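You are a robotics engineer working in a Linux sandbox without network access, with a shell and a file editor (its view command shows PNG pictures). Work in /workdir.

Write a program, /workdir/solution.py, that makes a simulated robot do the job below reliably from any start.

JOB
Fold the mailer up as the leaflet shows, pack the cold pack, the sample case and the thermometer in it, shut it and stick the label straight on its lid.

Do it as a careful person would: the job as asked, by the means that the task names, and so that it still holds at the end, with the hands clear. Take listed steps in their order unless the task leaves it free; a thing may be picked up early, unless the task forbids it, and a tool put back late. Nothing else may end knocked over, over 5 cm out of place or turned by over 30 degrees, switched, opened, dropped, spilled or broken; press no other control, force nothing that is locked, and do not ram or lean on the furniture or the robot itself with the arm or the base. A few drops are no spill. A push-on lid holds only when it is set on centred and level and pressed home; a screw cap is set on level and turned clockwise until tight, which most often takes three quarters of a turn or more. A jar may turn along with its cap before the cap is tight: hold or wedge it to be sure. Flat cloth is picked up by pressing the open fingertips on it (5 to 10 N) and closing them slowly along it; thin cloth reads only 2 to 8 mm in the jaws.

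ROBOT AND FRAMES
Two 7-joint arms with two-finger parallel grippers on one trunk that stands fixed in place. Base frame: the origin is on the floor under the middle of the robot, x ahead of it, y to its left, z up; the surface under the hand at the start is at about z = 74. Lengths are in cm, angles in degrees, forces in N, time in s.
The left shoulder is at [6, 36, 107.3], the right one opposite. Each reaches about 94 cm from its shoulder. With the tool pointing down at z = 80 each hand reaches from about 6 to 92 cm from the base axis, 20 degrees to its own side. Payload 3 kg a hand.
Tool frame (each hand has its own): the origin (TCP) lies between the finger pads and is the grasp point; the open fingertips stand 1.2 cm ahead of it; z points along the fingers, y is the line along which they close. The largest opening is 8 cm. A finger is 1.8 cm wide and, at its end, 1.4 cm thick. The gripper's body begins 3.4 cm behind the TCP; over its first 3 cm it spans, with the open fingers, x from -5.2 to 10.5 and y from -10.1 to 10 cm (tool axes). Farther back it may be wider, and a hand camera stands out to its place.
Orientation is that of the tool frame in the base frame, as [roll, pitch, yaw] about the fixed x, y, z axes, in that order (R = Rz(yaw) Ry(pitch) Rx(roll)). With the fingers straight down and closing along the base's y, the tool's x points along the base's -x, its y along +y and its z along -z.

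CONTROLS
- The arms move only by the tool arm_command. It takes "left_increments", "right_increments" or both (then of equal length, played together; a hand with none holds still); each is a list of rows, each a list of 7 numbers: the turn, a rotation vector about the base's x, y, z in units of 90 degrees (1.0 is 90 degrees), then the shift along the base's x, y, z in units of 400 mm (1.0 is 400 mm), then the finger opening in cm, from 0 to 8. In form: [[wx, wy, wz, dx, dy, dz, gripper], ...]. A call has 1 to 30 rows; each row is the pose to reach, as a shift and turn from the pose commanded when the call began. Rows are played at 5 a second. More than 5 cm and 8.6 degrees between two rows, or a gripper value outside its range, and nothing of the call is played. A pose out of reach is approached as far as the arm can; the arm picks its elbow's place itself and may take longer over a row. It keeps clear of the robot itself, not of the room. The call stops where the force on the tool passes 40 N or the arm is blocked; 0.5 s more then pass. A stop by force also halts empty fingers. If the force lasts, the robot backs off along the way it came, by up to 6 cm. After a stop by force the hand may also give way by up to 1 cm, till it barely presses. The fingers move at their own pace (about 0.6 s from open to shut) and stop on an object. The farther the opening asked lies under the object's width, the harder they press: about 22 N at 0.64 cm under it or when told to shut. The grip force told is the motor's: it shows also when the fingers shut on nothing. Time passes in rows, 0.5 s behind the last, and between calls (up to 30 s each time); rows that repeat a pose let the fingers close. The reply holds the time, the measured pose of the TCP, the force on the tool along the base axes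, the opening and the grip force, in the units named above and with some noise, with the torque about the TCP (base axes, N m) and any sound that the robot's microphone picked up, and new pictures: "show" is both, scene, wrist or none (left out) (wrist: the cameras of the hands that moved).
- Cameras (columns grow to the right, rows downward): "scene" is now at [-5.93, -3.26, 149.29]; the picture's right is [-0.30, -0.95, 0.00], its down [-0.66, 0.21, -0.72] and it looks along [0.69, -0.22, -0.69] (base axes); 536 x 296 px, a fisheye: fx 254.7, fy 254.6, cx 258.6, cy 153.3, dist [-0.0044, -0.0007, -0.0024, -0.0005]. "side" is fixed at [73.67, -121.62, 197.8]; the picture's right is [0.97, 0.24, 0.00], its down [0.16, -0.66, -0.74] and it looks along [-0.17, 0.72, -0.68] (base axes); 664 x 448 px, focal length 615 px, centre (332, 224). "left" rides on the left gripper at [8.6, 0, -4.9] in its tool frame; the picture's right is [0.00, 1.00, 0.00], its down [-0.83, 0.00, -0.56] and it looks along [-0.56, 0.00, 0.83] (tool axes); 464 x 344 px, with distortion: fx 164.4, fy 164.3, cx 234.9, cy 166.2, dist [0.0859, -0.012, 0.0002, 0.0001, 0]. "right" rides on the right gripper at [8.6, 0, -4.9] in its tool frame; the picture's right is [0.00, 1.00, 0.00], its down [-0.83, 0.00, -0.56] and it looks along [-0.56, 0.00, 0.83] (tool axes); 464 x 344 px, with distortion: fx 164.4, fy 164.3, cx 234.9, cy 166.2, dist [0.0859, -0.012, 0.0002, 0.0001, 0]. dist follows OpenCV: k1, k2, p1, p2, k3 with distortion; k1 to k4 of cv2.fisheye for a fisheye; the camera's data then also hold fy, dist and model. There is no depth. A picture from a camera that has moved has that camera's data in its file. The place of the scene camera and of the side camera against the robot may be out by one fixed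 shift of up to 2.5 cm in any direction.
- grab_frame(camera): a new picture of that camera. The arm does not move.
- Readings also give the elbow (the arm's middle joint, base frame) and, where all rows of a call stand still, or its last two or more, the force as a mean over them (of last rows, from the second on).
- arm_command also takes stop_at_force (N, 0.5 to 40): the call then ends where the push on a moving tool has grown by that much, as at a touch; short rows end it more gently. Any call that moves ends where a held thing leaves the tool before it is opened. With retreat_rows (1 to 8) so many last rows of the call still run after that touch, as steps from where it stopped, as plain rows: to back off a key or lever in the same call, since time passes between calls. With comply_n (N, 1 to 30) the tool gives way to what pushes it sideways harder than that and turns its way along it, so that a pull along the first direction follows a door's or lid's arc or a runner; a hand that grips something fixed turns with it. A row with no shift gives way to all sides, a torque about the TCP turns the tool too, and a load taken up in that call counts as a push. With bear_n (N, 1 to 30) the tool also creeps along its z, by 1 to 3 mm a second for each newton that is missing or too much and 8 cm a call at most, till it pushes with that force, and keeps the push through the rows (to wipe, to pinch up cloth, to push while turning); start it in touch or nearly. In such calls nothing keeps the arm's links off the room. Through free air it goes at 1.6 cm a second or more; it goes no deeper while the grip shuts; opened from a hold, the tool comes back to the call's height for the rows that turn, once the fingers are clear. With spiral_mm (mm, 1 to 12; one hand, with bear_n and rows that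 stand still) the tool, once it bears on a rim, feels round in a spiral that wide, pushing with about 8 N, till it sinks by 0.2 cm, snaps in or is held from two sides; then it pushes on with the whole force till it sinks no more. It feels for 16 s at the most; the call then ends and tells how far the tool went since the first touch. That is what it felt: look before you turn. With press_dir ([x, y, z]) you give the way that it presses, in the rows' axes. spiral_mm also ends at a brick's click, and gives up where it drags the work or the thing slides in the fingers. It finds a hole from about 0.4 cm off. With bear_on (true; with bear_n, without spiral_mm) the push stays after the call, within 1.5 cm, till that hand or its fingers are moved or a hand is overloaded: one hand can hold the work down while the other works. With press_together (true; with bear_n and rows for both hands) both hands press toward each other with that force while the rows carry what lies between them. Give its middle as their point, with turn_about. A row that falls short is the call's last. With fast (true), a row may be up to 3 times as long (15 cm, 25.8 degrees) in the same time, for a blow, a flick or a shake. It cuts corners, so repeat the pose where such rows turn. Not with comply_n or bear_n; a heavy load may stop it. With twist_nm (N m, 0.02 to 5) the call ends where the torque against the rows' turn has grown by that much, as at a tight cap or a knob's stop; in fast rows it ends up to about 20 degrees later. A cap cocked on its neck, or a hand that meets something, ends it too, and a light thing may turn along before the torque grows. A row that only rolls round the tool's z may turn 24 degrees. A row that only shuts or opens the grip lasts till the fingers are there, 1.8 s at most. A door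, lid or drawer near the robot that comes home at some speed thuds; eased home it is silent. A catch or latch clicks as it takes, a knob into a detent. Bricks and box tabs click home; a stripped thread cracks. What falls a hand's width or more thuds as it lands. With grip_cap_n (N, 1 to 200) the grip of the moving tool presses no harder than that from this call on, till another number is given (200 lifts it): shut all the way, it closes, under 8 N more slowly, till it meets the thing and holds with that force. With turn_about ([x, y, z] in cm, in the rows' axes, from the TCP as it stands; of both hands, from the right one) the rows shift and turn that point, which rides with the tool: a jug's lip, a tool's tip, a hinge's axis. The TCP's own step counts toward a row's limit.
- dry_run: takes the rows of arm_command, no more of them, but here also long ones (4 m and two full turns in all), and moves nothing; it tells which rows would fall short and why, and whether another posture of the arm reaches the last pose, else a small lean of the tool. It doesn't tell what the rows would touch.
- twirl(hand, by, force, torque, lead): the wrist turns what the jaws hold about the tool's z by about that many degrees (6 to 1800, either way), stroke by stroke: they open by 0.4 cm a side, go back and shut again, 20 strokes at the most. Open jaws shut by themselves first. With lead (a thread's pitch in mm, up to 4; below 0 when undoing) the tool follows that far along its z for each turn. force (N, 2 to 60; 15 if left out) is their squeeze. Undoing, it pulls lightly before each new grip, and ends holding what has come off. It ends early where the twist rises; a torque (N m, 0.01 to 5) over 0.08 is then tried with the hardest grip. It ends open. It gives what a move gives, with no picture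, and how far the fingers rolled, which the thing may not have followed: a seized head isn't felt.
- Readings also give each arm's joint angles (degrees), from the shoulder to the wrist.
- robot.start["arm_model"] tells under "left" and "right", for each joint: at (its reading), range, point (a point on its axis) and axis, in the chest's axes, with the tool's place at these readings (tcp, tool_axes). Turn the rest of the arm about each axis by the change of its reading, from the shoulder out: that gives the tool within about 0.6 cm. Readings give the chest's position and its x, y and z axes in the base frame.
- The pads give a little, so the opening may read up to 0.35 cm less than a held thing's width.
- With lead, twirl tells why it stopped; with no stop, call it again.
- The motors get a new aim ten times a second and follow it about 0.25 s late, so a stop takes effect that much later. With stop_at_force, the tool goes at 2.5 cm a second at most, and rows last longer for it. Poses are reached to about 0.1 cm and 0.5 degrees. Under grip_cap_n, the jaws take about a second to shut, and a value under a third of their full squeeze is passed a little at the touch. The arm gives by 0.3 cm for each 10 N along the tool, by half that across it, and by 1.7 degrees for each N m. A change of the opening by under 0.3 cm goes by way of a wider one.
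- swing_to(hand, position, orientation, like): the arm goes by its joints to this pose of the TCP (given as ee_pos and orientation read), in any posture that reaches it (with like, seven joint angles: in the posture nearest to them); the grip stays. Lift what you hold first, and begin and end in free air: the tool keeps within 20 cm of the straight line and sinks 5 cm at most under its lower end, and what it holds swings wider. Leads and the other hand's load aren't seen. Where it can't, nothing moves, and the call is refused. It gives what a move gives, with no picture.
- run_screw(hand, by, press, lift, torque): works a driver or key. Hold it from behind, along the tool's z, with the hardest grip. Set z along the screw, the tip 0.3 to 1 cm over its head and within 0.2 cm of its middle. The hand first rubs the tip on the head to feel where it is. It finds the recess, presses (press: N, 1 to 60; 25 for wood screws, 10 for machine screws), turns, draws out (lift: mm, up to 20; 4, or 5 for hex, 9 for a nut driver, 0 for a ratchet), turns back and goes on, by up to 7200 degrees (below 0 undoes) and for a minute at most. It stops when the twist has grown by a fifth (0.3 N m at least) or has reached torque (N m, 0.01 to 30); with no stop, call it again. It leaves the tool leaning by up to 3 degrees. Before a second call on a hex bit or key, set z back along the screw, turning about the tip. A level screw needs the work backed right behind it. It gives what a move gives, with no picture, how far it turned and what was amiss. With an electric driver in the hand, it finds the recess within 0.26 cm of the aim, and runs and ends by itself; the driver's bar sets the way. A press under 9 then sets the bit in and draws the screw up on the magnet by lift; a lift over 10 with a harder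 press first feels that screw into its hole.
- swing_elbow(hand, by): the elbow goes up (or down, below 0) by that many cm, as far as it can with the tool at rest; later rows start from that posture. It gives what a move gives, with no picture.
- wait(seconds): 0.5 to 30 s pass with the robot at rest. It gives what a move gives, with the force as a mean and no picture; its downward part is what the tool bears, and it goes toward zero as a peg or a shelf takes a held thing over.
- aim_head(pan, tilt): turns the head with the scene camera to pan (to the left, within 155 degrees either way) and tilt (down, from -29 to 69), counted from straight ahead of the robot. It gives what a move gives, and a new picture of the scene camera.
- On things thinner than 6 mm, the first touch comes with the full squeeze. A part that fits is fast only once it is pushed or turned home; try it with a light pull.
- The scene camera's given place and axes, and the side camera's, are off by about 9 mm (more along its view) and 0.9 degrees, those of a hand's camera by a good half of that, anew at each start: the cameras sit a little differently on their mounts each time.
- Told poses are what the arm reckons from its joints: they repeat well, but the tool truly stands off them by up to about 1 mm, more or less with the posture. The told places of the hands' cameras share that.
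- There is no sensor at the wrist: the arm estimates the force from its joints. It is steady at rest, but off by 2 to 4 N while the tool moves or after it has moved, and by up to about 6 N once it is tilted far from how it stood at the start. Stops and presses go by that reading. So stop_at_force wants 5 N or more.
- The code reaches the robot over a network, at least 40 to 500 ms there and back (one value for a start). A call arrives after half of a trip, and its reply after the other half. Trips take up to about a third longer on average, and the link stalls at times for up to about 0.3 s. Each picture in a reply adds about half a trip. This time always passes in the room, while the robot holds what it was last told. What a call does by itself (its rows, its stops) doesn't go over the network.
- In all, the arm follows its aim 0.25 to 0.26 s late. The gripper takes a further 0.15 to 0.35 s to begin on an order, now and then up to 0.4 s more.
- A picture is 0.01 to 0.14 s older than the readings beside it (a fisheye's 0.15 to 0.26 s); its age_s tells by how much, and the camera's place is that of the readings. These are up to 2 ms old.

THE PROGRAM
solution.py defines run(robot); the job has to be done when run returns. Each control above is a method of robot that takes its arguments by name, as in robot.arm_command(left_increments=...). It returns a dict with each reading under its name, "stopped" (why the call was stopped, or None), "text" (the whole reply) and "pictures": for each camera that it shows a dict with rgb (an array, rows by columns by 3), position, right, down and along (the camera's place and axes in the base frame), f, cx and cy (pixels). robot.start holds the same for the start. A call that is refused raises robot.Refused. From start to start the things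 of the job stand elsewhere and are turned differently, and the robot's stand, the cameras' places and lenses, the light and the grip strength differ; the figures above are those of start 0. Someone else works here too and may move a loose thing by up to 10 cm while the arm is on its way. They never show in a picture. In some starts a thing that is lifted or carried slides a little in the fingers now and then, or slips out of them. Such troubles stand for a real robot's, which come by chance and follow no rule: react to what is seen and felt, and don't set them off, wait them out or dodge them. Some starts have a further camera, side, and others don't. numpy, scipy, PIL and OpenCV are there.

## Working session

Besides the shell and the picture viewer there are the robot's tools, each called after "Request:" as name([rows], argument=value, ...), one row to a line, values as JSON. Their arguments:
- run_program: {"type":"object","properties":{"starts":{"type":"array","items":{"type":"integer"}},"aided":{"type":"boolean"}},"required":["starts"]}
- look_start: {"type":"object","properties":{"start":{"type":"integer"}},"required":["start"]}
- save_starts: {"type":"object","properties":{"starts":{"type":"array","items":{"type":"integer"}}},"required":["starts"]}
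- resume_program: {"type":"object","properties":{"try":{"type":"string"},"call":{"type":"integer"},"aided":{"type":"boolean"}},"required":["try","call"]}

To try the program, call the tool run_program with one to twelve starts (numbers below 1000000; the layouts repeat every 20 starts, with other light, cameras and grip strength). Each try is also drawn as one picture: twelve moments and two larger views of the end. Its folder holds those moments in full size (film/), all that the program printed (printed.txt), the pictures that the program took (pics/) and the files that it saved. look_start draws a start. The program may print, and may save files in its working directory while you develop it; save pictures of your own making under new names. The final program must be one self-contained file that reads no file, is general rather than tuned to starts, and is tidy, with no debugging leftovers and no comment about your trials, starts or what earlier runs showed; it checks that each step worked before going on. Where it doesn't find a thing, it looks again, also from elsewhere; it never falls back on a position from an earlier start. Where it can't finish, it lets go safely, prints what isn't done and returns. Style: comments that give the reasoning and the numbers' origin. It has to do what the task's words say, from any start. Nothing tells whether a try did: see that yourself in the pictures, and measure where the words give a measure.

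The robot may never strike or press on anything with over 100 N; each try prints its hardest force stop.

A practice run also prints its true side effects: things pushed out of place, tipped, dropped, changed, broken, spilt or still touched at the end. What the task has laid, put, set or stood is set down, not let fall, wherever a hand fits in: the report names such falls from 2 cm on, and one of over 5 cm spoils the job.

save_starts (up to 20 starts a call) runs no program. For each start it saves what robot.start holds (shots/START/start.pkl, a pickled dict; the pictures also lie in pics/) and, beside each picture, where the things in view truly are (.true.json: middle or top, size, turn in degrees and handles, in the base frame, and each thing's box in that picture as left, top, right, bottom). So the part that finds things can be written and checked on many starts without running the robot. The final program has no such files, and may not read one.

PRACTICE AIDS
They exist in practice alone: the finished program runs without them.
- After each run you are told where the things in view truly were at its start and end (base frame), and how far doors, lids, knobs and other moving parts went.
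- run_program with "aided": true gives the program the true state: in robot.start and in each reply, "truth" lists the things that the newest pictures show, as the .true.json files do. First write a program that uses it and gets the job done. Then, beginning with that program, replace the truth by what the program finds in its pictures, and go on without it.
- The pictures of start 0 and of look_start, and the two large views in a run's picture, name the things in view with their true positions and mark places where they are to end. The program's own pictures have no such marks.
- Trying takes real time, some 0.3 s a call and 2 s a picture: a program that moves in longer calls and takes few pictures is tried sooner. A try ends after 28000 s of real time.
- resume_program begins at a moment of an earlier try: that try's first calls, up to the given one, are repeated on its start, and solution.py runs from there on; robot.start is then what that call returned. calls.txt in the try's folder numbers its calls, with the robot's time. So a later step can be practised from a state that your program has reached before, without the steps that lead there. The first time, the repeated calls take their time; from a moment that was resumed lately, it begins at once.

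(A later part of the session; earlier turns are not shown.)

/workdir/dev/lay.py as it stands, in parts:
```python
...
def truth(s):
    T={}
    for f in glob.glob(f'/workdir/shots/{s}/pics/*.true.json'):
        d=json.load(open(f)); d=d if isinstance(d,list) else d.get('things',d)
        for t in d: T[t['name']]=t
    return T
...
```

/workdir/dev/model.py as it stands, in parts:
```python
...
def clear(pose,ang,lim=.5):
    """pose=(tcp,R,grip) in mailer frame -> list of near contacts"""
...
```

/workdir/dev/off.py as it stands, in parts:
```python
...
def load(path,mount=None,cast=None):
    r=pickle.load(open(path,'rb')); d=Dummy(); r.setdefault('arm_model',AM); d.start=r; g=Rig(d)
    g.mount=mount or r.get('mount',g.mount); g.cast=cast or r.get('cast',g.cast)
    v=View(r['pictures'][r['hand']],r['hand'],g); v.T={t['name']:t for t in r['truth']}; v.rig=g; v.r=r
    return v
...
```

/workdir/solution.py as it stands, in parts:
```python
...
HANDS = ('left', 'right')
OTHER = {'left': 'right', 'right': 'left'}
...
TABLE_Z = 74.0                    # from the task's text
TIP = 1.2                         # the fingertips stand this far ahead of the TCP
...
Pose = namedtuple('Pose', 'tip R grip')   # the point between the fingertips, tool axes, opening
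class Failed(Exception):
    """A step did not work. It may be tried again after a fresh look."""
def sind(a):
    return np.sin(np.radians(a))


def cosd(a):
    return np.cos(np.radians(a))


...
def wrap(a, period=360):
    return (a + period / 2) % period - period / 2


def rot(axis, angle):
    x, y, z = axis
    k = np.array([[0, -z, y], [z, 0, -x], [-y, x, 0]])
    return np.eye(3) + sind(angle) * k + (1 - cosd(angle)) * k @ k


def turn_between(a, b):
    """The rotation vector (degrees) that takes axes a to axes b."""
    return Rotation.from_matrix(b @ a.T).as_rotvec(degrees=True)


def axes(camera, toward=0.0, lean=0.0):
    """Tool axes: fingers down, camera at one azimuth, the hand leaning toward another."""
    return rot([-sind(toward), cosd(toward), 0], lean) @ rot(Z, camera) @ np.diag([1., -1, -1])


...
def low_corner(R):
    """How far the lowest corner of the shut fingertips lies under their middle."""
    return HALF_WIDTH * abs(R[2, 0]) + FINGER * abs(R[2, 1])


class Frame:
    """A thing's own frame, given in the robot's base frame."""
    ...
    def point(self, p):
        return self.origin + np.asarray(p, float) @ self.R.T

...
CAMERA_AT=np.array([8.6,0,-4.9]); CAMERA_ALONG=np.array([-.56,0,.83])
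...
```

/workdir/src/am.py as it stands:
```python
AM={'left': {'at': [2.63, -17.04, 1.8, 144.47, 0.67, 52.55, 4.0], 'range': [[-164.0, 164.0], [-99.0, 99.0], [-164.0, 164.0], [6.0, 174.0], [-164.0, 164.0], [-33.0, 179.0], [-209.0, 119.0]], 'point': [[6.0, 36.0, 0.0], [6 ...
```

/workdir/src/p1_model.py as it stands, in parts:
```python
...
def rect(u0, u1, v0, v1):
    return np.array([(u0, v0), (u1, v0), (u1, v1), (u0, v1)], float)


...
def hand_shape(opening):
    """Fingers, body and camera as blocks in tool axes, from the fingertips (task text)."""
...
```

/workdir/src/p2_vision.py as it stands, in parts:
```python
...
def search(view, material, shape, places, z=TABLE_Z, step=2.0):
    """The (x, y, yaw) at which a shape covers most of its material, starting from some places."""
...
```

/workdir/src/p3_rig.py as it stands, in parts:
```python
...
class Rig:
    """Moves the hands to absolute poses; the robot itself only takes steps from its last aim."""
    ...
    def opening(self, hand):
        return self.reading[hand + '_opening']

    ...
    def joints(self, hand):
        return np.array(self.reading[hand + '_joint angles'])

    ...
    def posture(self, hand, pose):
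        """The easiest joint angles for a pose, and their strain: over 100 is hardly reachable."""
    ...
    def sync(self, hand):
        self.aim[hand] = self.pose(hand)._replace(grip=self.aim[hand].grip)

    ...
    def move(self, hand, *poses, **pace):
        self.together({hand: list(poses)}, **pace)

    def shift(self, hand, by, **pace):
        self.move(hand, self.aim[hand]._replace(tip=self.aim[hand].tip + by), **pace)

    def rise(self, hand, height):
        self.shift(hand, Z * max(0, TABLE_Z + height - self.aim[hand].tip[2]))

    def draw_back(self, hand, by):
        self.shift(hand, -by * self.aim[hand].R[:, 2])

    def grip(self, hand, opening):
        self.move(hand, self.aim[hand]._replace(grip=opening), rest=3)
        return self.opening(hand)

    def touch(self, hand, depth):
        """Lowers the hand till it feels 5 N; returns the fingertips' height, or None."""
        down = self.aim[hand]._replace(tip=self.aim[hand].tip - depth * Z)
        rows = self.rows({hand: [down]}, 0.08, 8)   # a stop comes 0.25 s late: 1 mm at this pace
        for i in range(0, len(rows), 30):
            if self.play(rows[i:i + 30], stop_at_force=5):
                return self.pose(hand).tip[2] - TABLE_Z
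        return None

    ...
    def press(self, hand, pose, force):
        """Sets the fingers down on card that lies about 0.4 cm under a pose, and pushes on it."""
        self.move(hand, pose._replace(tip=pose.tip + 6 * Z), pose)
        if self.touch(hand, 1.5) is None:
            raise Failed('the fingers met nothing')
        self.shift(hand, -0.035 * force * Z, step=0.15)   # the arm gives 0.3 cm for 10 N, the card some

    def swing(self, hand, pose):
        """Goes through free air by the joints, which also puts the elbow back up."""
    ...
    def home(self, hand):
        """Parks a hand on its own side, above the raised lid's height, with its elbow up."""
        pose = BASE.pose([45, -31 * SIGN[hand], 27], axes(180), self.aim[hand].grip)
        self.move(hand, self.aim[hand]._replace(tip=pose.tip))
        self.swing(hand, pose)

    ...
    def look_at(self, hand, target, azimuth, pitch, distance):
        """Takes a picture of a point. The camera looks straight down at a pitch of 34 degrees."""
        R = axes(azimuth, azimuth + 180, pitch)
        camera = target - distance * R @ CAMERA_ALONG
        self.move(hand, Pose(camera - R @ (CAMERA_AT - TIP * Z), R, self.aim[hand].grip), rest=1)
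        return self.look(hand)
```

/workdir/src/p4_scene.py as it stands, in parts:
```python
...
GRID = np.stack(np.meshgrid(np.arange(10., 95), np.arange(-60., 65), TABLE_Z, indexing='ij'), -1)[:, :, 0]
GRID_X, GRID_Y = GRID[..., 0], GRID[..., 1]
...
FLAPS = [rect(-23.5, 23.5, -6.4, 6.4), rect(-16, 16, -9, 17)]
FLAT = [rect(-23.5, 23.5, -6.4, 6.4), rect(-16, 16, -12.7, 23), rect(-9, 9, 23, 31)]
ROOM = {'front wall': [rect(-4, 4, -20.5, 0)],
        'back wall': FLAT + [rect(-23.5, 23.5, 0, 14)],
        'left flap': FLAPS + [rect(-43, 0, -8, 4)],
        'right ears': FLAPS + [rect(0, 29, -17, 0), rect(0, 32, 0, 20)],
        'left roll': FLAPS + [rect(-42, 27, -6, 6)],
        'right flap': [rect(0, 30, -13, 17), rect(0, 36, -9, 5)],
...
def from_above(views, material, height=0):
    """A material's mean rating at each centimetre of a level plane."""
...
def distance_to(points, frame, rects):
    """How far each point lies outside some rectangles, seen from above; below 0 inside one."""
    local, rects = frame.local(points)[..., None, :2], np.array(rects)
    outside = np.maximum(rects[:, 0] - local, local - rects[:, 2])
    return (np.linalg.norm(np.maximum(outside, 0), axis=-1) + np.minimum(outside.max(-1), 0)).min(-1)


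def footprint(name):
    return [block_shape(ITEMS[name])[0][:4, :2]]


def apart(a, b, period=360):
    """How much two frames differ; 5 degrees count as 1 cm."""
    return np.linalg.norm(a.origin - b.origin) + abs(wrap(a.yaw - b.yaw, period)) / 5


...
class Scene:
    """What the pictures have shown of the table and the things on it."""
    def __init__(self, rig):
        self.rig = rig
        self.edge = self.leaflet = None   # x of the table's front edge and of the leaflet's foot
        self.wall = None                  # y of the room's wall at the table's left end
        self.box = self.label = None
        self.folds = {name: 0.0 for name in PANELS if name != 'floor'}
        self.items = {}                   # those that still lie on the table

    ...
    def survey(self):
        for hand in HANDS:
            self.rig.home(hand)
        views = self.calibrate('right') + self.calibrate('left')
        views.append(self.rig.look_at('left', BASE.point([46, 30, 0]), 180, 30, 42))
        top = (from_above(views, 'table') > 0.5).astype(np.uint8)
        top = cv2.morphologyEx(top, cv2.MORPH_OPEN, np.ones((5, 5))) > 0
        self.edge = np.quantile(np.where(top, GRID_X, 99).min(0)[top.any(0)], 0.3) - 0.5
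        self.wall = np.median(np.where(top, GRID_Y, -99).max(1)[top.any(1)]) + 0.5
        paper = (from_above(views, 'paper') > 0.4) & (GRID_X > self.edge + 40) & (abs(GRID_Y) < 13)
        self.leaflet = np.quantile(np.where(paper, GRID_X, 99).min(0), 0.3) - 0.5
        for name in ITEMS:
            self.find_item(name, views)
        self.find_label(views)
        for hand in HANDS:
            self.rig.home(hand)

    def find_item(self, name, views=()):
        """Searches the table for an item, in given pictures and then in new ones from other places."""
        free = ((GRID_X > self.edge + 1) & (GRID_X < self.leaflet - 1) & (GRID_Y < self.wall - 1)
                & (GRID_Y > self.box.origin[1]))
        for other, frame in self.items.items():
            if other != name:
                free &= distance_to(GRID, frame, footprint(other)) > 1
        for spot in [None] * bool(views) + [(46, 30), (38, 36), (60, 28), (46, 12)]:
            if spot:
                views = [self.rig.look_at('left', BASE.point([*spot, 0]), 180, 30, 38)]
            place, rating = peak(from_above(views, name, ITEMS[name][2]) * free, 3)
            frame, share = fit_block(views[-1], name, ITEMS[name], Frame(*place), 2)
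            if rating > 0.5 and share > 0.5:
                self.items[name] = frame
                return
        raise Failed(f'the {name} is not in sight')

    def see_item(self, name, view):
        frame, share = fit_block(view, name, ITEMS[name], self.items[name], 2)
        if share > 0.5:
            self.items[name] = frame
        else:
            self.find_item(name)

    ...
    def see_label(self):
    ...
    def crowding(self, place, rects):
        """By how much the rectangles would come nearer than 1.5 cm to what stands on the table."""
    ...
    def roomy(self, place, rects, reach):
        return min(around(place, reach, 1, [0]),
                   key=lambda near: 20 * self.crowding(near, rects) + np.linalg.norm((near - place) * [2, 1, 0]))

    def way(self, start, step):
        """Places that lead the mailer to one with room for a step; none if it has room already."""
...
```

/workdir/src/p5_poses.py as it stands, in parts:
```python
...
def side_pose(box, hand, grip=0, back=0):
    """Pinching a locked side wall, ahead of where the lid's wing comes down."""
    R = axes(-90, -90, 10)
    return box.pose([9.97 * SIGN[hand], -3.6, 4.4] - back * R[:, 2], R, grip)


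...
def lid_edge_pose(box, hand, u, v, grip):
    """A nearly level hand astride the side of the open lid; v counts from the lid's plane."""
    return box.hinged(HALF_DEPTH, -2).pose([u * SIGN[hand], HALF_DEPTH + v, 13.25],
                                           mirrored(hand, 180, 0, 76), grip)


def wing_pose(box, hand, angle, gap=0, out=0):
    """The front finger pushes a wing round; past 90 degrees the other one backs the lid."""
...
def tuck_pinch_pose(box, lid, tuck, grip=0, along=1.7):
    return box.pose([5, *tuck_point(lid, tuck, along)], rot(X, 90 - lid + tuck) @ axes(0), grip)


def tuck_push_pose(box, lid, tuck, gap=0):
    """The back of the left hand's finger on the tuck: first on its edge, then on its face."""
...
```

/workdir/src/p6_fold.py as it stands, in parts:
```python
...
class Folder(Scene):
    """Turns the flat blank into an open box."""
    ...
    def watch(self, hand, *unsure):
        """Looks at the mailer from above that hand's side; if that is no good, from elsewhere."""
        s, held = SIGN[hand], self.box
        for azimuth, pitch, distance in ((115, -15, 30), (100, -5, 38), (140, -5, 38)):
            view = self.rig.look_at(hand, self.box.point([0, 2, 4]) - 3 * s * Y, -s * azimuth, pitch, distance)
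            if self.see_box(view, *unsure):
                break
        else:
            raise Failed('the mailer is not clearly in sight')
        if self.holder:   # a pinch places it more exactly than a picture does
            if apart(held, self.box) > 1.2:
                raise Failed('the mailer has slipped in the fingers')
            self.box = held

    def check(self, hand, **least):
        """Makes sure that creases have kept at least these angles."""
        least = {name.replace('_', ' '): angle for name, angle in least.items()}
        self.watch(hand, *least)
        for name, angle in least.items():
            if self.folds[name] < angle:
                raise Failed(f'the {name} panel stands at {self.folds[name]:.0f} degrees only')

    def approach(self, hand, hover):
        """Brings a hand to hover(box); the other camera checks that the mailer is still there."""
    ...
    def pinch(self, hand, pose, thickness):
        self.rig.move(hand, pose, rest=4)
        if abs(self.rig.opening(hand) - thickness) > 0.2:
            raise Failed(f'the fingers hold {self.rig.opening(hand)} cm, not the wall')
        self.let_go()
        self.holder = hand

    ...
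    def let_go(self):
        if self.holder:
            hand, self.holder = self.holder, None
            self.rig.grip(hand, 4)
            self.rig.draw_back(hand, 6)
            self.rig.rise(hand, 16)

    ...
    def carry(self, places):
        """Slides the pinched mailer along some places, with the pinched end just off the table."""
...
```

```bash
cd /workdir/src; python - <<'E'
s=open('p3_rig.py').read()
s=s.replace('''    def touch(self, hand, depth):
        """Lowers the hand till it feels 5 N; returns the fingertips' height, or None."""''','''    def touch(self, hand, depth, force=5):
        """Lowers the hand till it feels a force; returns the fingertips' height, or None."""''').replace("stop_at_force=5)","stop_at_force=force)")
s=s.replace('''        self.move(hand, Pose(camera - R @ (CAMERA_AT - TIP * Z), R, self.aim[hand].grip), rest=1)
''','''        pose = Pose(camera - R @ (CAMERA_AT - TIP * Z), R, 8)   # open fingers hide least
        if np.linalg.norm(turn_between(self.aim[hand].R, R)) > 75 or abs(self.joints(hand)[2]) > 15:
            self.swing(hand, pose)
        self.move(hand, pose, rest=3 if self.opening(hand) < 7.5 else 1)
''')
open('p3_rig.py','w').write(s)
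s=open('p4_scene.py').read()
s=s.replace('''        free = ((GRID_X > self.edge + 1) & (GRID_X < self.leaflet - 1) & (GRID_Y < self.wall - 1)
                & (GRID_Y > self.box.origin[1]))
''','''        free = self.table_top(1) & (GRID_Y > self.box.origin[1] - 12)
''').replace("(60, 28), (46, 12)]","(60, 28), (46, 5)]")
s=s.replace('''    def find_item(self''','''    def table_top(self, margin):
        """The grid's part that is this far from the table's edge, the wall and the leaflet."""
        beside = (GRID_Y > self.leaflet_end + margin) & (GRID_X < self.leaflet + 12 - margin)
        return ((GRID_X > self.edge + margin) & (GRID_Y < self.wall - margin)
                & (beside | (GRID_X < self.leaflet - margin)))

    def find_item(self''')
s=s.replace('''0.3) - 0.5
        for name in ITEMS:''','''0.3) - 0.5
        past_foot = (abs(GRID_X - self.leaflet - 4) < 2) & (GRID_Y > 0)
        self.leaflet_end = np.where(top & past_foot, GRID_Y, self.wall).min()
        for name in ITEMS:''')
s=s.replace("self.wall = None                  # y of the room's wall at the table's left end","self.wall = self.leaflet_end = None   # y of the room's wall and of the leaflet's left end")
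open('p4_scene.py','w').write(s)
s=open('p6_fold.py').read()
s=s.replace("((115, -15, 30), (100, -5, 38), (140, -5, 38))","((115, -15, 36), (100, -5, 42), (140, -5, 42))")
open('p6_fold.py','w').write(s)
E
cat > p7_pack.py <<'E'


# ------------------------------------------------------------------ packing, shutting, labelling

# Per item: the fingertips' height over its foot when it is gripped; in the box its u, the hand's
# lean (which lifts the hand's body over the nearer side wall) and the fingertips' height.
STOWAGE = {'cold pack': (0.45, 4.6, 11, 1.9), 'sample case': (0.45, -4.6, -11, 1.9),
           'thermometer': (0.55, 0, 0, 2.55)}
HAND_RADIUS = 11.5


class Packer(Folder):
    """Does the rest of the job."""

    def grasp(self, name):
        """The left hand's pose across an item's width, and how near the wall its body comes."""
        options = []
        for camera in (90, -90):
            pose = self.items[name].pose(STOWAGE[name][0] * Z, axes(camera), ITEMS[name][0] + 1.8)
            gap = self.wall - (pose.tip + np.concatenate(hand_shape(0)) @ pose.R.T)[:, 1].max()
            options.append((self.rig.posture('left', pose)[1] + 80 * (gap < 1), pose, gap))
        return min(options, key=lambda option: option[0])[1:]

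    def free_spot(self, name, room=99):
        """The nearest spot for an item that the left hand can reach and get its fingers round."""
        for other, frame in self.items.items():
            if other != name:
                room = np.minimum(room, distance_to(GRID, frame, footprint(other)))
        usable = (self.table_top(7) & (GRID_Y < self.wall - HAND_RADIUS - 1) & (GRID_Y > 18)
                  & (abs(GRID_X - 52) < 20))
        cost = (10 * np.maximum(0, np.hypot(*ITEMS[name][:2]) / 2 + 2 - room)
                + np.linalg.norm(GRID - self.items[name].origin, axis=-1))
        return GRID[usable][cost[usable].argmin()]

    def reach_item(self, name, hover):
        """Brings the left hand over an item, turning it clear of the wall, and looks again."""
        rig, item = self.rig, self.items[name]
        if np.linalg.norm(turn_between(rig.aim['left'].R, hover.R)) > 15:
            self.leave_wall(16)
            tip = [max(hover.tip[0], 38), min(hover.tip[1], self.wall - 17), TABLE_Z + 16]
            rig.swing('left', hover._replace(tip=np.array(tip)))
        rig.move('left', hover._replace(grip=8), rest=2)
        self.see_item(name, rig.look('left'))
        return apart(item, self.items[name], 180) < 3

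    def leave_wall(self, height):
        self.rig.rise('left', height)
        self.rig.shift('left', Y * min(0, self.wall - 17 - self.rig.aim['left'].tip[1]))

    def pull_from_wall(self, name):
        """The hand's body doesn't fit over this item: draws it out under the fingertips."""
        item, R = self.items[name], axes(-90, -90, 20)
        if self.reach_item(name, Pose(item.point(9 * Z), R, 8)):
            item, spot = self.items[name], self.free_spot(name)
            self.rig.press('left', Pose(item.point((ITEMS[name][2] + 0.7) * Z), R, 0), 3)
            self.rig.shift('left', spot - item.origin, step=0.3)
            self.rig.rise('left', 9)
            self.items[name] = Frame(*spot[:2], item.yaw)

    def pick(self, name):
        for _ in range(6):
            pose, gap = self.grasp(name)
            if gap < 1:
                self.pull_from_wall(name)
            elif self.reach_item(name, pose._replace(tip=pose.tip + 9 * Z)):
                pose, gap = self.grasp(name)
                if gap > 0.3 and np.linalg.norm(turn_between(self.rig.aim['left'].R, pose.R)) < 20:
                    self.rig.move('left', pose._replace(tip=pose.tip + 3 * Z), pose, step=1.5)
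                    self.rig.grip('left', 0)
                    return self.feel_item(name)
        raise Failed(f'the hand does not get at the {name}')

    def feel_item(self, name):
        if abs(self.rig.opening('left') - ITEMS[name][0]) > 0.5:
            raise Failed(f'the {name} is not in the fingers')

    def make_way(self):
        """Sets aside the items that lie where the blank is going to be turned and folded."""
        place = self.box.place()
        room = distance_to(GRID, self.box, [rect(-5, 5, -16, 0)])
        for step in ('back wall', 'left flap', 'right ears', 'left roll'):
            for place in [place] + self.way(place, step):
                room = np.minimum(room, distance_to(GRID, Frame(*place), FLAT if step == 'back wall' else FLAPS))
        for name in sorted(self.items, key=lambda name: -self.items[name].origin[1]):
            if room[distance_to(GRID, self.items[name], footprint(name)) < 0.5].min() < 1:
                self.pick(name)
                item, spot = self.items[name], self.free_spot(name, room)
                for by in (3 * Z, spot - item.origin, -2 * Z):   # just over the other items
                    self.rig.shift('left', by, step=1.5)
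                self.feel_item(name)
                self.rig.touch('left', 0.95)
                self.rig.grip('left', ITEMS[name][0] + 1.5)
                self.items[name] = Frame(*spot[:2], item.yaw)
                self.leave_wall(12)
        self.rig.home('left')

    def in_box(self, name):
        """Looks down into the box for an item."""
        view = self.rig.look_at('left', self.box.point([0, 0, 2]), self.box.yaw - 90, 22, 34)
        inside = distance_to(GRID, self.box, [rect(-9.5, 9.5, -6, 6)]) < 0
        return (from_above([view], name, 2) * inside).sum() > 0.4 * ITEMS[name][0] * ITEMS[name][1]

    def pack(self, name):
        rig, (_, u, lean, z) = self.rig, STOWAGE[name]
        self.watch('right')
        self.find_item(name)
        if distance_to(self.items[name].origin, self.box, [rect(-9, 9, -5, 5)]) > 0:
            self.pick(name)
            R = axes(-90, 180, lean)
            self.leave_wall(10)
            for spot in ([-28, -4, 10], [u, -1, 10]):   # it turns at the first, clear of the lid's wing
                self.feel_item(name)
                box = self.approach('left', lambda box: box.pose(spot, R))
            self.feel_item(name)
            rig.move('left', box.pose([u, 0.4, 9], R), box.pose([u, 0.4, z + 2.4], R), step=1.5)
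            rig.touch('left', 2.4, 8)
            rig.grip('left', ITEMS[name][0] + 0.45)
            rig.draw_back('left', 9)
            rig.move('left', box.pose([-8, -6, 22], axes(-90), 8))
            if not self.in_box(name):
                raise Failed(f'the {name} is not in the box')
        del self.items[name]

    def take_side(self, hand):
        if self.holder != hand:
            self.let_go()
            self.watch(hand)
            box = self.approach(hand, lambda box: side_pose(box, hand, 4, 7))
            self.rig.move(hand, side_pose(box, hand, 4, 4), side_pose(box, hand, 3))
            self.pinch(hand, side_pose(box, hand), 3 * CARD)
        self.carry(self.way(self.box.place(), 'box'))
        self.watch(OTHER[hand])

    def fold_wing(self, hand):
        """Pushes a wing round and pinches it nearly flat on the lid; it then stays square."""
        self.take_side(OTHER[hand])
        rig, box = self.rig, self.box
        aside = wing_pose(box, hand, 0, -4, 3)
        aside = aside._replace(tip=aside.tip + 6 * Z)
        rig.swing(hand, aside._replace(tip=aside.tip - 7 * box.R[:, 1]))
        rig.move(hand, aside, wing_pose(box, hand, 0, 1.2, 3), wing_pose(box, hand, 0, 1.2))
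        rig.move(hand, *[wing_pose(box, hand, a) for a in (15, 30, 50, 70, 90, 110, 130, 155)], step=0.6)
        rig.move(hand, lid_edge_pose(box, hand, 6.3, -0.45, 1.05), rest=3)
        rig.move(hand, *[wing_pose(box, hand, a) for a in (155, 130, 110, 91)],
                 wing_pose(box, hand, 90, 0, 2), step=0.6)
        rig.move(hand, aside._replace(tip=aside.tip - 7 * box.R[:, 1]))
        self.folds[hand + ' wing'] = 90
        self.check(hand, **{hand + '_wing': 75})

    def fold_tuck(self):
        """Creases the tuck far enough for a finger to get behind it."""
        self.take_side('left')
        rig, box = self.rig, self.box
        rig.move('right', tuck_pinch_pose(box, 90, 0, 6, 9), tuck_pinch_pose(box, 90, 0, 6))
        if abs(rig.grip('right', 0) - CARD) > 0.2:
            raise Failed('the fingers have missed the tuck')
        rig.move('right', *[tuck_pinch_pose(box, *angles) for angles in
                            ((92, 15), (98, 35), (105, 55), (112, 72), (95, 35))], turn=4)
        rig.grip('right', 3)
        rig.draw_back('right', 6)
        self.folds['tuck'] = 32
        self.check('right', tuck=22)

    def shut_lid(self):
        """One finger on the tuck brings the lid down and steers the tuck in behind the front wall."""
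        rig = self.rig
        self.let_go()
        self.watch('left')
        box = self.approach('left', lambda box: box.pose([0, 9, 28], axes(180)))

        def steer(*stages):
            rig.move('left', *[tuck_push_pose(box, *stage) for stage in stages], step=0.6, turn=4)

        def backstop(u, v, z):   # the right hand keeps the box from sliding away under that push
            return box.pose([u, 7.55 + v, 5.3 + z], axes(90, 90, 28), 8)
        steer((95, 33, 1), (95, 38), (93, 52), (90, 68), (87, 86), (82, 97), (72, 106), (62, 110))
        rig.swing('right', backstop(26, 2, 14))
        rig.move('right', backstop(0, 2.5, 3), backstop(0, 1.5, 0))
        rig.move('right', backstop(0, 0, 0), step=0.5)
        steer((48, 112), (36, 112), (27, 112), (22, 109), (19, 105), (19, 104, 1))
        R = rot(X, 10) @ axes(180, 180, 15)
        rig.move('left', box.pose([0, -8, 14], R))
        rig.move('right', backstop(0, 2.5, 3), backstop(26, 2, 14))
        rig.move('left', *[box.pose([0, 8 - 11.8 * cosd(a), 6.6 + low_corner(R) + 11.8 * sind(a)], R)
                           for a in (34, 20, 10, 4, 0, -1)], step=0.4)
        rig.rise('left', 16)
        self.folds.update(lid=90, tuck=89, back=90)
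        self.check('left', lid=84, tuck=75)

    def stick_label(self):
        """Peels the label by its free end, rolls it down from its far end, and presses it on."""
        rig, tilt = self.rig, 42
        self.watch('left')
        self.see_label()

        def hand_on(frame, v, z, turn, grip=0):
            return frame.pose([0, v, z], rot(X, 90 - tilt) @ axes(180 * (turn > 0), 0, turn), grip)

        def on_lid(box):   # as in the leaflet: upright, a little right of the middle
            return Frame(*box.point(1.5 * X)[:2], box.yaw, TABLE_Z + LID_TOP)

        def astride(back, grip, up=0):
            return hand_on(self.label, -2.35 - back * cosd(tilt), back * sind(tilt) + up, turn, grip)
        # The fingers come from a corner, since the arm can't get straight before the feeder.
        turn = min((45, -45, 60, -60), key=lambda turn: abs(turn) + sum(
            rig.posture('right', hand_on(frame, -3.5, 1, turn))[1] for frame in (self.label, on_lid(self.box))))
        rig.swing('right', astride(6, 5, 8))
        rig.move('right', astride(4, 5), astride(1.2, 5), step=1)
        rig.move('right', astride(1.2, 2.5, 0.2), rest=3)
        rig.move('right', astride(1.2, 0, 0.6), rest=3)
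        rig.move('right', *[hand_on(self.label, v, z, turn) for v, z in
                            ((-3.25, 1.8), (-2.95, 2.8), (-2.45, 4.8), (-2.25, 7.8))], step=0.3)
        rig.rise('right', 18)
        lid = on_lid(self.approach('right', lambda box: hand_on(on_lid(box), -1, 9, turn)))
        rig.move('right', *[hand_on(lid, v, z, turn) for v, z in
                            ((-1, 6.3), (-2.15, 5), (-2.95, 3.6), (-3.3, 2.5), (-3.35, 1.8))], step=0.3)
        rig.move('right', hand_on(lid, -2.95, 2.25, turn, 1.2), rest=3)
        rig.move('right', hand_on(lid, -7, 2.25, turn, 1.2), step=0.2)
        rig.rise('right', 18)
        rig.swing('right', lid.pose([0, 3, 10], axes(-90)))
        for v in (3.6, 1.2, -1.2, -3.6):
            rig.press('right', lid.pose([0, v, 0.7], axes(-90), 2), 4)
            rig.rise('right', 9)
        view = rig.look_at('right', lid.origin, lid.yaw - 90, 25, 26)
        label, share = fit_block(view, 'paper', LABEL, lid, 4)
        if share < 0.6 or abs(wrap(label.yaw - lid.yaw, 180)) > 8:
            raise Failed('the label does not lie straight on the lid')
E
cat > p8_run.py <<'E'

    def back_off(self):
        """Takes both hands off whatever they touch and parks them."""
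        rig = self.rig
        self.let_go()
        for hand in sorted(HANDS, key=lambda hand: -rig.pose(hand).tip[2]):
            rig.sync(hand)
            if rig.aim[hand].tip[2] < TABLE_Z + 24:
                rig.grip(hand, min(8, rig.opening(hand) + 1.5))
                rig.draw_back(hand, 7)
                rig.rise(hand, 24)
            rig.home(hand)


def run(robot):
    job = Packer(Rig(robot))
    for name, step, *args in steps(job):
        step(*args)


def steps(job):
    return [('find the things', job.survey),
            ('make room for the blank', job.make_way),
            ('fold the front wall', job.lift_front_wall),
            ('fold the back wall', job.fold_back_wall),
            ('fold the left ears', job.fold_left_ears),
            ('raise the left flap', job.raise_left_flap),
            ('bend the right ears', job.bend_right_ears),
            ('lock the left side', job.lock_left_side),
            ('fold the right ears', job.fold_right_ears),
            ('raise the right flap', job.raise_right_flap),
            ('lock the right side', job.lock_right_side),
            *[(f'pack the {name}', job.pack, name) for name in ITEMS],
            ('fold the right wing', job.fold_wing, 'right'),
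            ('fold the tuck', job.fold_tuck),
            ('fold the left wing', job.fold_wing, 'left'),
            ('shut the lid', job.shut_lid),
            ('stick the label on', job.stick_label),
            ('take the hands away', job.back_off)]
E
cat > dbg.py <<'E'


# ---- development only ----
import pickle, traceback, builtins, time, base64
def log(*a):
    with open('log.txt','a') as f: f.write(' '.join(map(str,a))+'\n')
def print(*a): log('PRINT',*a)
def fm(a,n=1): return ','.join(f'{x:.{n}f}' for x in np.ravel(a))
TRUTH={}; NEW={}; COUNT=[0,0]; JOB=[]
def short(n): return ''.join(w[0] for w in n.split()).upper()
def tname(n):
    w=n.split()[-1]
    return 'mailer '+{'front':'front wall','back':'back wall','tuck':'tuck flap'}.get(n, n.replace('outer','outer wall').replace('inner','inner wall').replace('top','wall top').replace('wing','lid wing'))
class Spy:
    def __init__(s,r):
        s.r=r; s.start=dict(r.start); s.Refused=r.Refused; s.note(r.start)
        s.start.setdefault('arm_model',AM)
    def note(s,r):
        if r.get('truth'):
            NEW.clear(); NEW.update({t['name']:t for t in r['truth']}); TRUTH.update(NEW)
    def __getattr__(s,n):
        def f(**k):
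            COUNT[1]+=1
            r=getattr(s.r,n)(**k); s.note(r)
            if n!='grab_frame':
                extra=[l for l in r['text'].split('\n') if not l.startswith(('clock','left_','right_','chest','head pan','left joints allow','right joints allow','stops so far')) and 'as was asked' not in l]
                fr=[f for f in traceback.extract_stack() if f.name in vars(Packer) or f.name in vars(Folder) or f.name in vars(Scene)]
                at=' '.join(f'{f.name}:{f.lineno}' for f in fr[-2:])
                if extra: log('   TEXT',COUNT[1],at,' | '.join(extra)[:170])
                F=[np.linalg.norm(r[h+'_contact_force']) for h in HANDS]
                with open('trace.txt','a') as f: f.write(f"{COUNT[1]} {at} "+' '.join(f"{h[0]}:{fm(r[h+'_ee_pos'])} f{fm(r[h+'_contact_force'],0)} o{r[h+'_opening']} q{fm(np.array(r[h+'_joint angles'])[2:],0)}" for h in HANDS)+'\n')
            return r
        return f
_init=Rig.__init__
Rig.__init__=lambda s,r:_init(s,Spy(r))
def state(j): return {**{k:(v.place().tolist()+[v.origin[2]] if isinstance(v,Frame) else v) for k,v in vars(j).items() if k not in('rig','items')},'items':{n:f.place() for n,f in j.items.items()},'mount':j.rig.mount,'cast':j.rig.cast,'aim':{h:tuple(p) for h,p in j.rig.aim.items()},'count':list(COUNT)}
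_sinit=Folder.__init__
def sinit(s,rig):
    _sinit(s,rig); JOB.append(s)
    if RESUME:
        d=pickle.loads(base64.b64decode(RESUME)); COUNT[:]=d.pop('count')
        rig.mount,rig.cast=d.pop('mount'),d.pop('cast'); rig.aim={h:Pose(*p) for h,p in d.pop('aim').items()}
        s.items={n:Frame(*p) for n,p in d.pop('items').items()}; s.box=Frame(*d.pop('box')); s.label=Frame(*d.pop('label')); vars(s).update(d)
Folder.__init__=sinit
_look=Rig.look
def look(s,hand):
    NEW.clear(); v=_look(s,hand); COUNT[0]+=1
    r=dict(s.reading); r.update(truth=list(NEW.values()),mount=s.mount,cast=s.cast,hand=hand,state=state(JOB[0]),pictures={hand:r['pictures'][hand]})
    pickle.dump(r,open(f'k{COUNT[0]:03d}.pkl','wb'))
    return v
Rig.look=look
def err(F,n,period=360):
    if n not in NEW: return fm(F.place())
    t=NEW[n]; return fm(F.place(),0)+' err '+fm([*(F.origin[:2]-t['centre'][:2]),wrap(F.yaw-t['yaw'],period)])
_fit=Scene.fit_box; SH=[0]
def fit(s,*a):
    r=_fit(s,*a); SH[0]=max(SH[0],r[1]); return r
Scene.fit_box=fit
_see=Scene.see_box; LAST={}
def see(s,view,*unsure):
    SH[0]=0; ok=_see(s,view,*unsure); out=[]
    for n,a in s.folds.items():
        t=NEW.get(tname(n),{}).get('now')
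        if n in unsure or (t is not None and (abs(t-LAST.get(n,0))>4)): out.append(f'{short(n)}={a:.0f}'+('' if t is None else f'/{t:.0f}')); LAST[n]=t or 0
    log(f'  k{COUNT[0]}{view.hand[0]} {SH[0]:.2f}',err(s.box,'mailer'),*out); return ok
Scene.see_box=see
_fb=fit_block
def fit_block(view,m,*a):
    F,sh=_fb(view,m,*a); log(f'  k{COUNT[0]} {m} {sh:.2f}',err(F,'label' if m=='paper' else m,180)); return F,sh
_steps=steps
def steps(job):
    def wrapped(i,name,step):
        def f(*a):
            log(f'== {i} {name} call {COUNT[1]} t={job.rig.reading["clock"]:.0f}')
            if i: pickle.dump(state(job),open(f'state{i}_{COUNT[1]}.pkl','wb'))
            try: step(*a)
            except Exception as e:
                log('FAIL',repr(e)[:200],*[f'{f.name}:{f.lineno}' for f in traceback.extract_tb(e.__traceback__)[1:]])
                for c in ('side','scene','left','right'):
                    try: cv2.imwrite(f'fail{COUNT[1]}_{c}.png',job.rig.robot.grab_frame(camera=c)['pictures'][c]['rgb'][:,:,::-1])
                    except Exception: pass
                log('  truth',*[f"{short(n)[1:]}={t['now']:.0f}" for n,t in sorted(TRUTH.items()) if abs(t.get('now',0))>2],TRUTH.get('mailer',{}).get('centre'),TRUTH.get('mailer',{}).get('yaw'))
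                raise
            if not i: log('  table',job.edge,job.leaflet,job.wall,job.leaflet_end,'label',fm(job.label.place()),'mount',fm(job.rig.mount['left']),fm(job.rig.mount['right']))
        return f
    return [(n,wrapped(i,n,s),*a) for i,(n,s,*a) in enumerate(_steps(job))][FIRST:LAST_STEP+1]
E
cat > ../dev/mk.py <<'E'
#!/usr/bin/env python3
"""mk.py [last_step] [state file]: dev build"""
import sys,glob,base64,re
last=int(sys.argv[1]) if len(sys.argv)>1 else 99; res=None; first=0
if len(sys.argv)>2:
    f=sorted(glob.glob(sys.argv[2]))[0]; res=base64.b64encode(open(f,'rb').read()).decode(); first,call=map(int,re.search(r'state(\d+)_(\d+)',f).groups()); print('resume',f,'call',call)
src=''.join(open(f).read() for f in sorted(glob.glob('/workdir/src/p[0-9]*.py'))+['/workdir/src/am.py','/workdir/src/dbg.py'])
open('/workdir/solution.py','w').write(src+f'FIRST={first}; LAST_STEP={last}; RESUME={res!r}\n')
compile(src,'s','exec')
E
chmod +x ../dev/mk.py; cd ../dev; python -c "
import pickle;r=pickle.load(open('../runs/044_start20/k001.pkl','rb'));print([t['name'] for t in r['truth']])"; head -5 ../runs/044_start20/calls.txt | cut -c1-150
cat > t13.py <<'E'
from off import *
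from lay import truth
v=load('/workdir/runs/044_start20/k001.pkl'); ims=[]
EDGE=[29,22,36,21,22,22,37,22,22,34,24,22,21,29,32,28,21,32,24,33]
for s in range(20):
    T=truth(s); j=Packer(v.rig); fr=lambda n,z=74:Frame(*T[n]['centre'][:2],T[n]['yaw'],z)
    j.edge=EDGE[s]; j.leaflet=j.edge+47; j.wall=53; j.leaflet_end=24; j.box=fr('mailer'); j.label=fr('label',81.5); j.items={n:fr(n) for n in ITEMS}
    place=j.box.place(); out=[f"fw{j.crowding(place,ROOM['front wall']):.0f}"]
    if s==3: place=j.roomy(place,ROOM['front wall'],12)
    room=distance_to(GRID,j.box,[rect(-5,5,-16,0)])
    for step in list(ROOM)[1:]:
        w=j.way(place,step); R=FLAT if step=='back wall' else FLAPS
        for place in [place]+w:
            if step not in('box','right flap'): room=np.minimum(room,distance_to(GRID,Frame(*place),R))
        c=max([j.crowding(p,R) for p in w]+[0])*(step!='box'); g=j.crowding(place,ROOM[step])
        out.append((fm(place[:2],0) if w else '-')+(f' way{c:.1f}' if c>.3 else '')+(f' goal{g:.1f}' if g>.3 else ''))
    for n in sorted(j.items,key=lambda n:-j.items[n].origin[1]):
        m=lambda:room[distance_to(GRID,j.items[n],footprint(n))<.5].min()
        if m()<1:
            sp=j.free_spot(n,room); j.items[n]=Frame(*sp[:2],j.items[n].yaw); out.append(f'{n[0]}>{fm(sp[:2],0)}({m():.0f})')
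    print(s,' | '.join(out))
E
time python t13.py
```

```text
['mailer', 'cold pack', 'mailer inside', 'sample case', 'thermometer', 'label', 'mailer right front ear', 'mailer front wall', 'mailer right outer wall', 'mailer right wall top', 'mailer right inner wall', 'mailer back wall', 'mailer lid', 'mailer left lid wing', 'mailer left back ear', 'mailer left front ear']
1 1.3 s arm_command
2 2.2 s swing_to
3 4.6 s arm_command
4 5.6 s swing_to
5 7.8 s arm_commandTraceback (most recent call last):
  File "/workdir/dev/t13.py", line 1, in <module>
    from off import *
  File "/workdir/dev/off.py", line 3, in <module>
    for f in sorted(glob.glob('/workdir/src/p[0-9]*.py')): exec(compile(open(f).read(),f,'exec'))
                                                                ~~~~~~~^^^^^^^^^^^^^^^^^^^^^^^^^
  File "/workdir/src/p8_run.py", line 2
    def back_off(self):
IndentationError: unexpected indent

real	0m0.812s
user	0m0.624s
sys	0m0.138s
```

```bash
cd /workdir/dev; sed -i "3s|.*|open('/tmp/all.py','w').write(''.join(open(f).read() for f in sorted(glob.glob('/workdir/src/p[0-9]*.py')))); exec(compile(open('/tmp/all.py').read(),'/tmp/all.py','exec'))|" off.py
cat >> off.py <<'E'
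def job(v):
    d=dict(v.r['state']); j=Packer(v.rig)
    for k in('count','mount','cast','aim'): d.pop(k)
    j.items={n:Frame(*p) for n,p in d.pop('items').items()}
    for k in('box','label'): d[k]=d[k] and Frame(*d[k])
    vars(j).update(d); return j
def K(run,k): return load(glob.glob(f'/workdir/runs/{run}/k{k:03d}.pkl')[0])
E
time python t13.py; sed -n 6,8p ../runs/044_start20/calls.txt; grep -oh '"mailer [a-z ]*"' ../shots/1*/pics/*.true.json | sort -u | tr '\n' ' '
```

```text
0 fw0 | 43,-3 | 48,-3 | 48,6 | 47,-1 | 46,7 | 48,-3 | t>61,29(2)
1 fw0 | 36,-3 | 48,-3 | 47,6 | 48,1 | 43,4 | 48,-3 | s>33,30(3)
2 fw0 | 46,-1 | - | 48,10 | 48,-3 | 48,8 | 48,-3 | c>57,40(4) | s>71,31(2)
3 fw7 | 35,-3 | 48,-3 | 46,2 | 48,-3 | 48,7 | 48,-3 | t>34,29(3)
4 fw0 | 36,-3 | 48,-3 | 47,4 | 48,-3 | 47,1 | - | t>42,34(2)
5 fw0 | 36,-1 | 48,0 | 47,16 | 48,0 | 48,14 | 48,-2 | c>61,40(3) | s>33,38(3) | t>70,32(4)
6 fw0 | 48,-3 | - | 48,6 | 48,-3 | 48,4 | 48,-3 | s>45,36(0)
7 fw0 | 36,-3 | 48,-3 | 47,2 | - | 48,9 | 48,-3 | c>58,31(4)
8 fw0 | 36,-3 | 47,-2 | 44,14 | 47,-2 | 47,12 | 48,-3 | s>58,39(3) | c>33,40(2)
9 fw0 | 48,-3 | - | 48,-1 | - | 48,3 | 48,-3
10 fw0 | 38,-3 | 48,-3 | 48,5 | 48,0 | 48,9 | 48,-3 | t>61,27(3)
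11 fw0 | 36,-3 | 48,-3 | 47,2 | 48,-3 | 49,3 | 48,-3 | c>45,37(3)
12 fw0 | 35,-3 | 48,-3 | 46,10 | 48,-3 | 46,7 | 48,-3 | c>57,39(4)
13 fw0 | 43,-3 | 48,-3 | 48,1 | - | 48,5 | 48,-3 | s>60,31(2)
14 fw0 | 46,-3 | - | 48,5 | 47,-1 | 48,8 | 48,-3 | s>64,29(4)
15 fw0 | 42,-2 | 48,-2 | 48,6 | 48,1 | 48,10 | 48,-3 | s>71,32(9)
16 fw0 | 35,-1 | 48,-3 | 46,5 | 48,-3 | 48,8 | 48,-3 | t>35,28(2)
17 fw0 | 46,-3 | - | 48,3 | 48,-3 | 47,4 | 48,-3 | c>70,25(3) | s>60,32(4)
18 fw0 | 38,-3 | 48,-3 | 48,13 | 48,-3 | 48,11 | 48,-3 | s>62,37(3)
19 fw0 | 44,0 | 48,0 | 48,16 | 48,0 | 48,14 | 48,-2 | s>61,39(1)
6 7.8 s grab_frame
7 9.8 s arm_command
8 9.8 s grab_frame
"mailer back wall" "mailer front wall" "mailer inside" "mailer leaflet" "mailer left back ear" "mailer left front ear" "mailer left inner wall" "mailer left lid wing" "mailer left outer wall" "mailer left wall top" "mailer lid" "mailer right back ear" "mailer right front ear" "mailer right inner wall" "mailer right lid wing" "mailer right outer wall" "mailer right wall top" "mailer tuck flap" 
real	0m52.037s
user	0m50.763s
sys	0m0.183s
```

```bash
cd /workdir; dev/mk.py
```

```text
(no output)
```

Request:
run_program(starts=[29,24], aided=true)

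```text
start 29: the program crashed; ended at 138 s after 71 calls; force stops 0; side effects: none; picture: runs/045_start29/film.png
truly, at the start (base frame, cm): mailer middle [51.7, -2.6, 74.1], turned -85.0 degrees; cold pack middle [73.6, 22.5, 74.9], turned -68.0 degrees; mailer inside top [52.1, -2.6, 74.3], turned -85.0 degrees; sample case middle [61.6, 32.2, 75.0], turned -71.0 degrees; thermometer middle [43.3, 40.1, 74.8], turned -149.0 degrees; label middle [49.9, -40.9, 81.5], turned -92.0 degrees; mailer right back ear middle [62.2, -14.6, 74.1], turned to 0.0 degrees (shut 90.0, open 0.0); mailer right lid wing middle [71.7, -12.5, 74.1], turned to 0.0 degrees (shut 90.0, open 0.0); mailer back wall middle [61.2, -1.8, 74.1], turned to -0.0 degrees (shut 90.0, open 0.0); mailer right outer wall middle [52.9, -16.1, 74.1], turned to 0.0 degrees (shut 90.0, open 0.0); mailer lid middle [70.6, -1.0, 74.1], turned to 0.0 degrees (shut 90.0, open 0.0); mailer right wall top middle [53.2, -19.6, 74.1], turned to 0.0 degrees (shut 90.0, open 0.0); mailer right inner wall middle [53.5, -23.0, 74.1], turned to 0.0 degrees (shut 90.0, open 0.0); mailer left inner wall middle [49.9, 17.7, 74.1], turned to 0.0 degrees (shut 90.0, open 0.0); mailer tuck flap middle [79.6, -0.2, 74.1], turned to -0.0 degrees (shut 90.0, open 0.0); mailer left wall top middle [50.2, 14.3, 74.1], turned to 0.0 degrees (shut 90.0, open 0.0)
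truly, at the end (base frame, cm): mailer middle [52.0, -2.6, 74.1], turned -84.0 degrees; cold pack middle [73.6, 22.5, 74.9], turned -68.0 degrees; mailer inside top [52.4, -2.5, 74.3], turned -84.0 degrees; sample case middle [61.6, 32.2, 75.0], turned -71.0 degrees; thermometer middle [43.3, 40.1, 74.8], turned -149.0 degrees; label middle [49.9, -40.9, 81.5], turned -92.0 degrees; mailer front wall middle [42.6, -3.6, 74.7], turned to 9.3 degrees (shut 90.0, open 0.0); mailer right front ear middle [44.0, -16.4, 74.6], turned to -0.0 degrees (shut 90.0, open 0.0); mailer left front ear middle [41.3, 9.2, 74.6], turned to 0.0 degrees (shut 90.0, open 0.0); mailer right outer wall middle [53.4, -16.0, 74.2], turned to 0.0 degrees (shut 90.0, open 0.0); mailer right wall top middle [53.8, -19.5, 74.2], turned to -0.0 degrees (shut 90.0, open 0.0); mailer left outer wall middle [50.6, 10.8, 74.2], turned to 0.1 degrees (shut 90.0, open 0.0); mailer left inner wall middle [49.8, 17.7, 74.2], turned to -0.0 degrees (shut 90.0, open 0.0); mailer left wall top middle [50.2, 14.3, 74.2], turned to -0.0 degrees (shut 90.0, open 0.0); mailer right inner wall middle [54.2, -22.9, 74.2], turned to -0.0 degrees (shut 90.0, open 0.0); mailer back wall middle [61.5, -1.6, 74.2], turned to 0.0 degrees (shut 90.0, open 0.0)
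truly, parts that move: mailer right back ear turns from 90 (shut) to 0 (open) degrees: 0 at the start, 0 to 0 on the way, 0 at the end; mailer right lid wing turns from 90 (shut) to 0 (open) degrees: 0 at the start, 0 to 0 on the way, 0 at the end; mailer back wall turns from 90 (shut) to 0 (open) degrees: -0 at the start, -0 to 0.5 on the way, 0 at the end; mailer right outer wall turns from 90 (shut) to 0 (open) degrees: 0 at the start, 0 to 0.1 on the way, 0 at the end; mailer lid turns from 90 (shut) to 0 (open) degrees: 0 at the start, 0 to 0 on the way, -0 at the end; mailer right wall top turns from 90 (shut) to 0 (open) degrees: 0 at the start, 0 to 0 on the way, -0 at the end; mailer right inner wall turns from 90 (shut) to 0 (open) degrees: 0 at the start, 0 to 0 on the way, -0 at the end; mailer left inner wall turns from 90 (shut) to 0 (open) degrees: 0 at the start, 0 to 0 on the way, -0 at the end
Traceback (most recent call last):
  File "solution.py", line 1447, in run
    step(*args)
    ~~~~^^^^^^^
  File "solution.py", line 1545, in f
    try: step(*a)
         ~~~~^^^^
  File "solution.py", line 1067, in lift_front_wall
    self.check(OTHER[lifter], front=28)
    ~~~~~~~~~~^^^^^^^^^^^^^^^^^^^^^^^^^
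  File "solution.py", line 946, in check
    raise Failed(f'the {name} panel stands at {self.folds[name]:.0f} degrees only')
<run_path>.Failed: the front panel stands at 11 degrees only

start 24: the program crashed; ended at 129 s after 74 calls; force stops 0; side effects: none; picture: runs/045_start24/film.png
truly, at the start (base frame, cm): mailer middle [38.1, -4.2, 74.1], turned -112.0 degrees; cold pack middle [60.7, 26.3, 74.9], turned -154.0 degrees; mailer inside top [38.5, -4.4, 74.3], turned -112.0 degrees; sample case middle [42.6, 44.2, 75.0], turned 91.0 degrees; thermometer middle [42.0, 27.4, 74.8], turned 145.0 degrees; label middle [57.4, -38.0, 81.5], turned -80.0 degrees; mailer tuck flap middle [64.0, -14.9, 74.1], turned to -0.0 degrees (shut 90.0, open 0.0); mailer right lid wing middle [51.4, -22.2, 74.1], turned to 0.0 degrees (shut 90.0, open 0.0); mailer lid middle [55.6, -11.4, 74.1], turned to -0.0 degrees (shut 90.0, open 0.0); label feeder middle [60.9, -37.4, 77.7], turned -80.0 degrees; mailer left inner wall middle [45.9, 14.7, 74.1], turned to 0.0 degrees (shut 90.0, open 0.0); mailer back wall middle [47.0, -7.9, 74.1], turned to -0.0 degrees (shut 90.0, open 0.0); mailer right back ear middle [42.0, -19.7, 74.1], turned to 0.0 degrees (shut 90.0, open 0.0); mailer left lid wing middle [60.1, -0.8, 74.1], turned to 0.0 degrees (shut 90.0, open 0.0); mailer left wall top middle [44.6, 11.5, 74.1], turned to 0.0 degrees (shut 90.0, open 0.0); mailer left outer wall middle [43.2, 8.3, 74.1], turned to 0.0 degrees (shut 90.0, open 0.0)
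truly, at the end (base frame, cm): mailer middle [38.8, -4.5, 74.1], turned -110.0 degrees; cold pack middle [60.7, 26.3, 74.9], turned -154.0 degrees; mailer inside top [39.2, -4.6, 74.3], turned -110.0 degrees; sample case middle [42.6, 44.2, 75.0], turned 91.0 degrees; thermometer middle [42.0, 27.4, 74.8], turned 145.0 degrees; label middle [57.4, -38.0, 81.5], turned -80.0 degrees; mailer front wall middle [30.0, -1.3, 75.0], turned to 16.0 degrees (shut 90.0, open 0.0); mailer right front ear middle [25.7, -13.5, 75.0], turned to 0.0 degrees (shut 90.0, open 0.0); mailer left front ear middle [34.4, 10.8, 75.0], turned to 0.0 degrees (shut 90.0, open 0.0); mailer right outer wall middle [34.3, -17.2, 74.2], turned to 0.0 degrees (shut 90.0, open 0.0); mailer right wall top middle [33.1, -20.5, 74.2], turned to -0.0 degrees (shut 90.0, open 0.0); mailer left outer wall middle [43.4, 8.2, 74.2], turned to 0.2 degrees (shut 90.0, open 0.0); mailer right inner wall middle [31.9, -23.7, 74.2], turned to -0.0 degrees (shut 90.0, open 0.0); mailer left wall top middle [44.6, 11.5, 74.2], turned to -0.0 degrees (shut 90.0, open 0.0); mailer back wall middle [47.8, -7.7, 74.2], turned to 0.0 degrees (shut 90.0, open 0.0); mailer left inner wall middle [45.7, 14.7, 74.2], turned to -0.0 degrees (shut 90.0, open 0.0)
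truly, parts that move: mailer tuck flap turns from 90 (shut) to 0 (open) degrees: -0 at the start, -0 to -0 on the way, -0 at the end; mailer right lid wing turns from 90 (shut) to 0 (open) degrees: 0 at the start, 0 to 0 on the way, 0 at the end; mailer lid turns from 90 (shut) to 0 (open) degrees: -0 at the start, -0 to -0 on the way, -0 at the end; mailer left inner wall turns from 90 (shut) to 0 (open) degrees: 0 at the start, 0 to 0 on the way, -0 at the end; mailer back wall turns from 90 (shut) to 0 (open) degrees: -0 at the start, -0 to 0.5 on the way, 0 at the end; mailer right back ear turns from 90 (shut) to 0 (open) degrees: 0 at the start, 0 to 0 on the way, 0 at the end; mailer left lid wing turns from 90 (shut) to 0 (open) degrees: 0 at the start, 0 to 0 on the way, 0 at the end; mailer left wall top turns from 90 (shut) to 0 (open) degrees: 0 at the start, 0 to 0 on the way, -0 at the end
Traceback (most recent call last):
  File "solution.py", line 1447, in run
    step(*args)
    ~~~~^^^^^^^
  File "solution.py", line 1545, in f
    try: step(*a)
         ~~~~^^^^
  File "solution.py", line 1067, in lift_front_wall
    self.check(OTHER[lifter], front=28)
    ~~~~~~~~~~^^^^^^^^^^^^^^^^^^^^^^^^^
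  File "solution.py", line 946, in check
    raise Failed(f'the {name} panel stands at {self.folds[name]:.0f} degrees only')
<run_path>.Failed: the front panel stands at 15 degrees only
```

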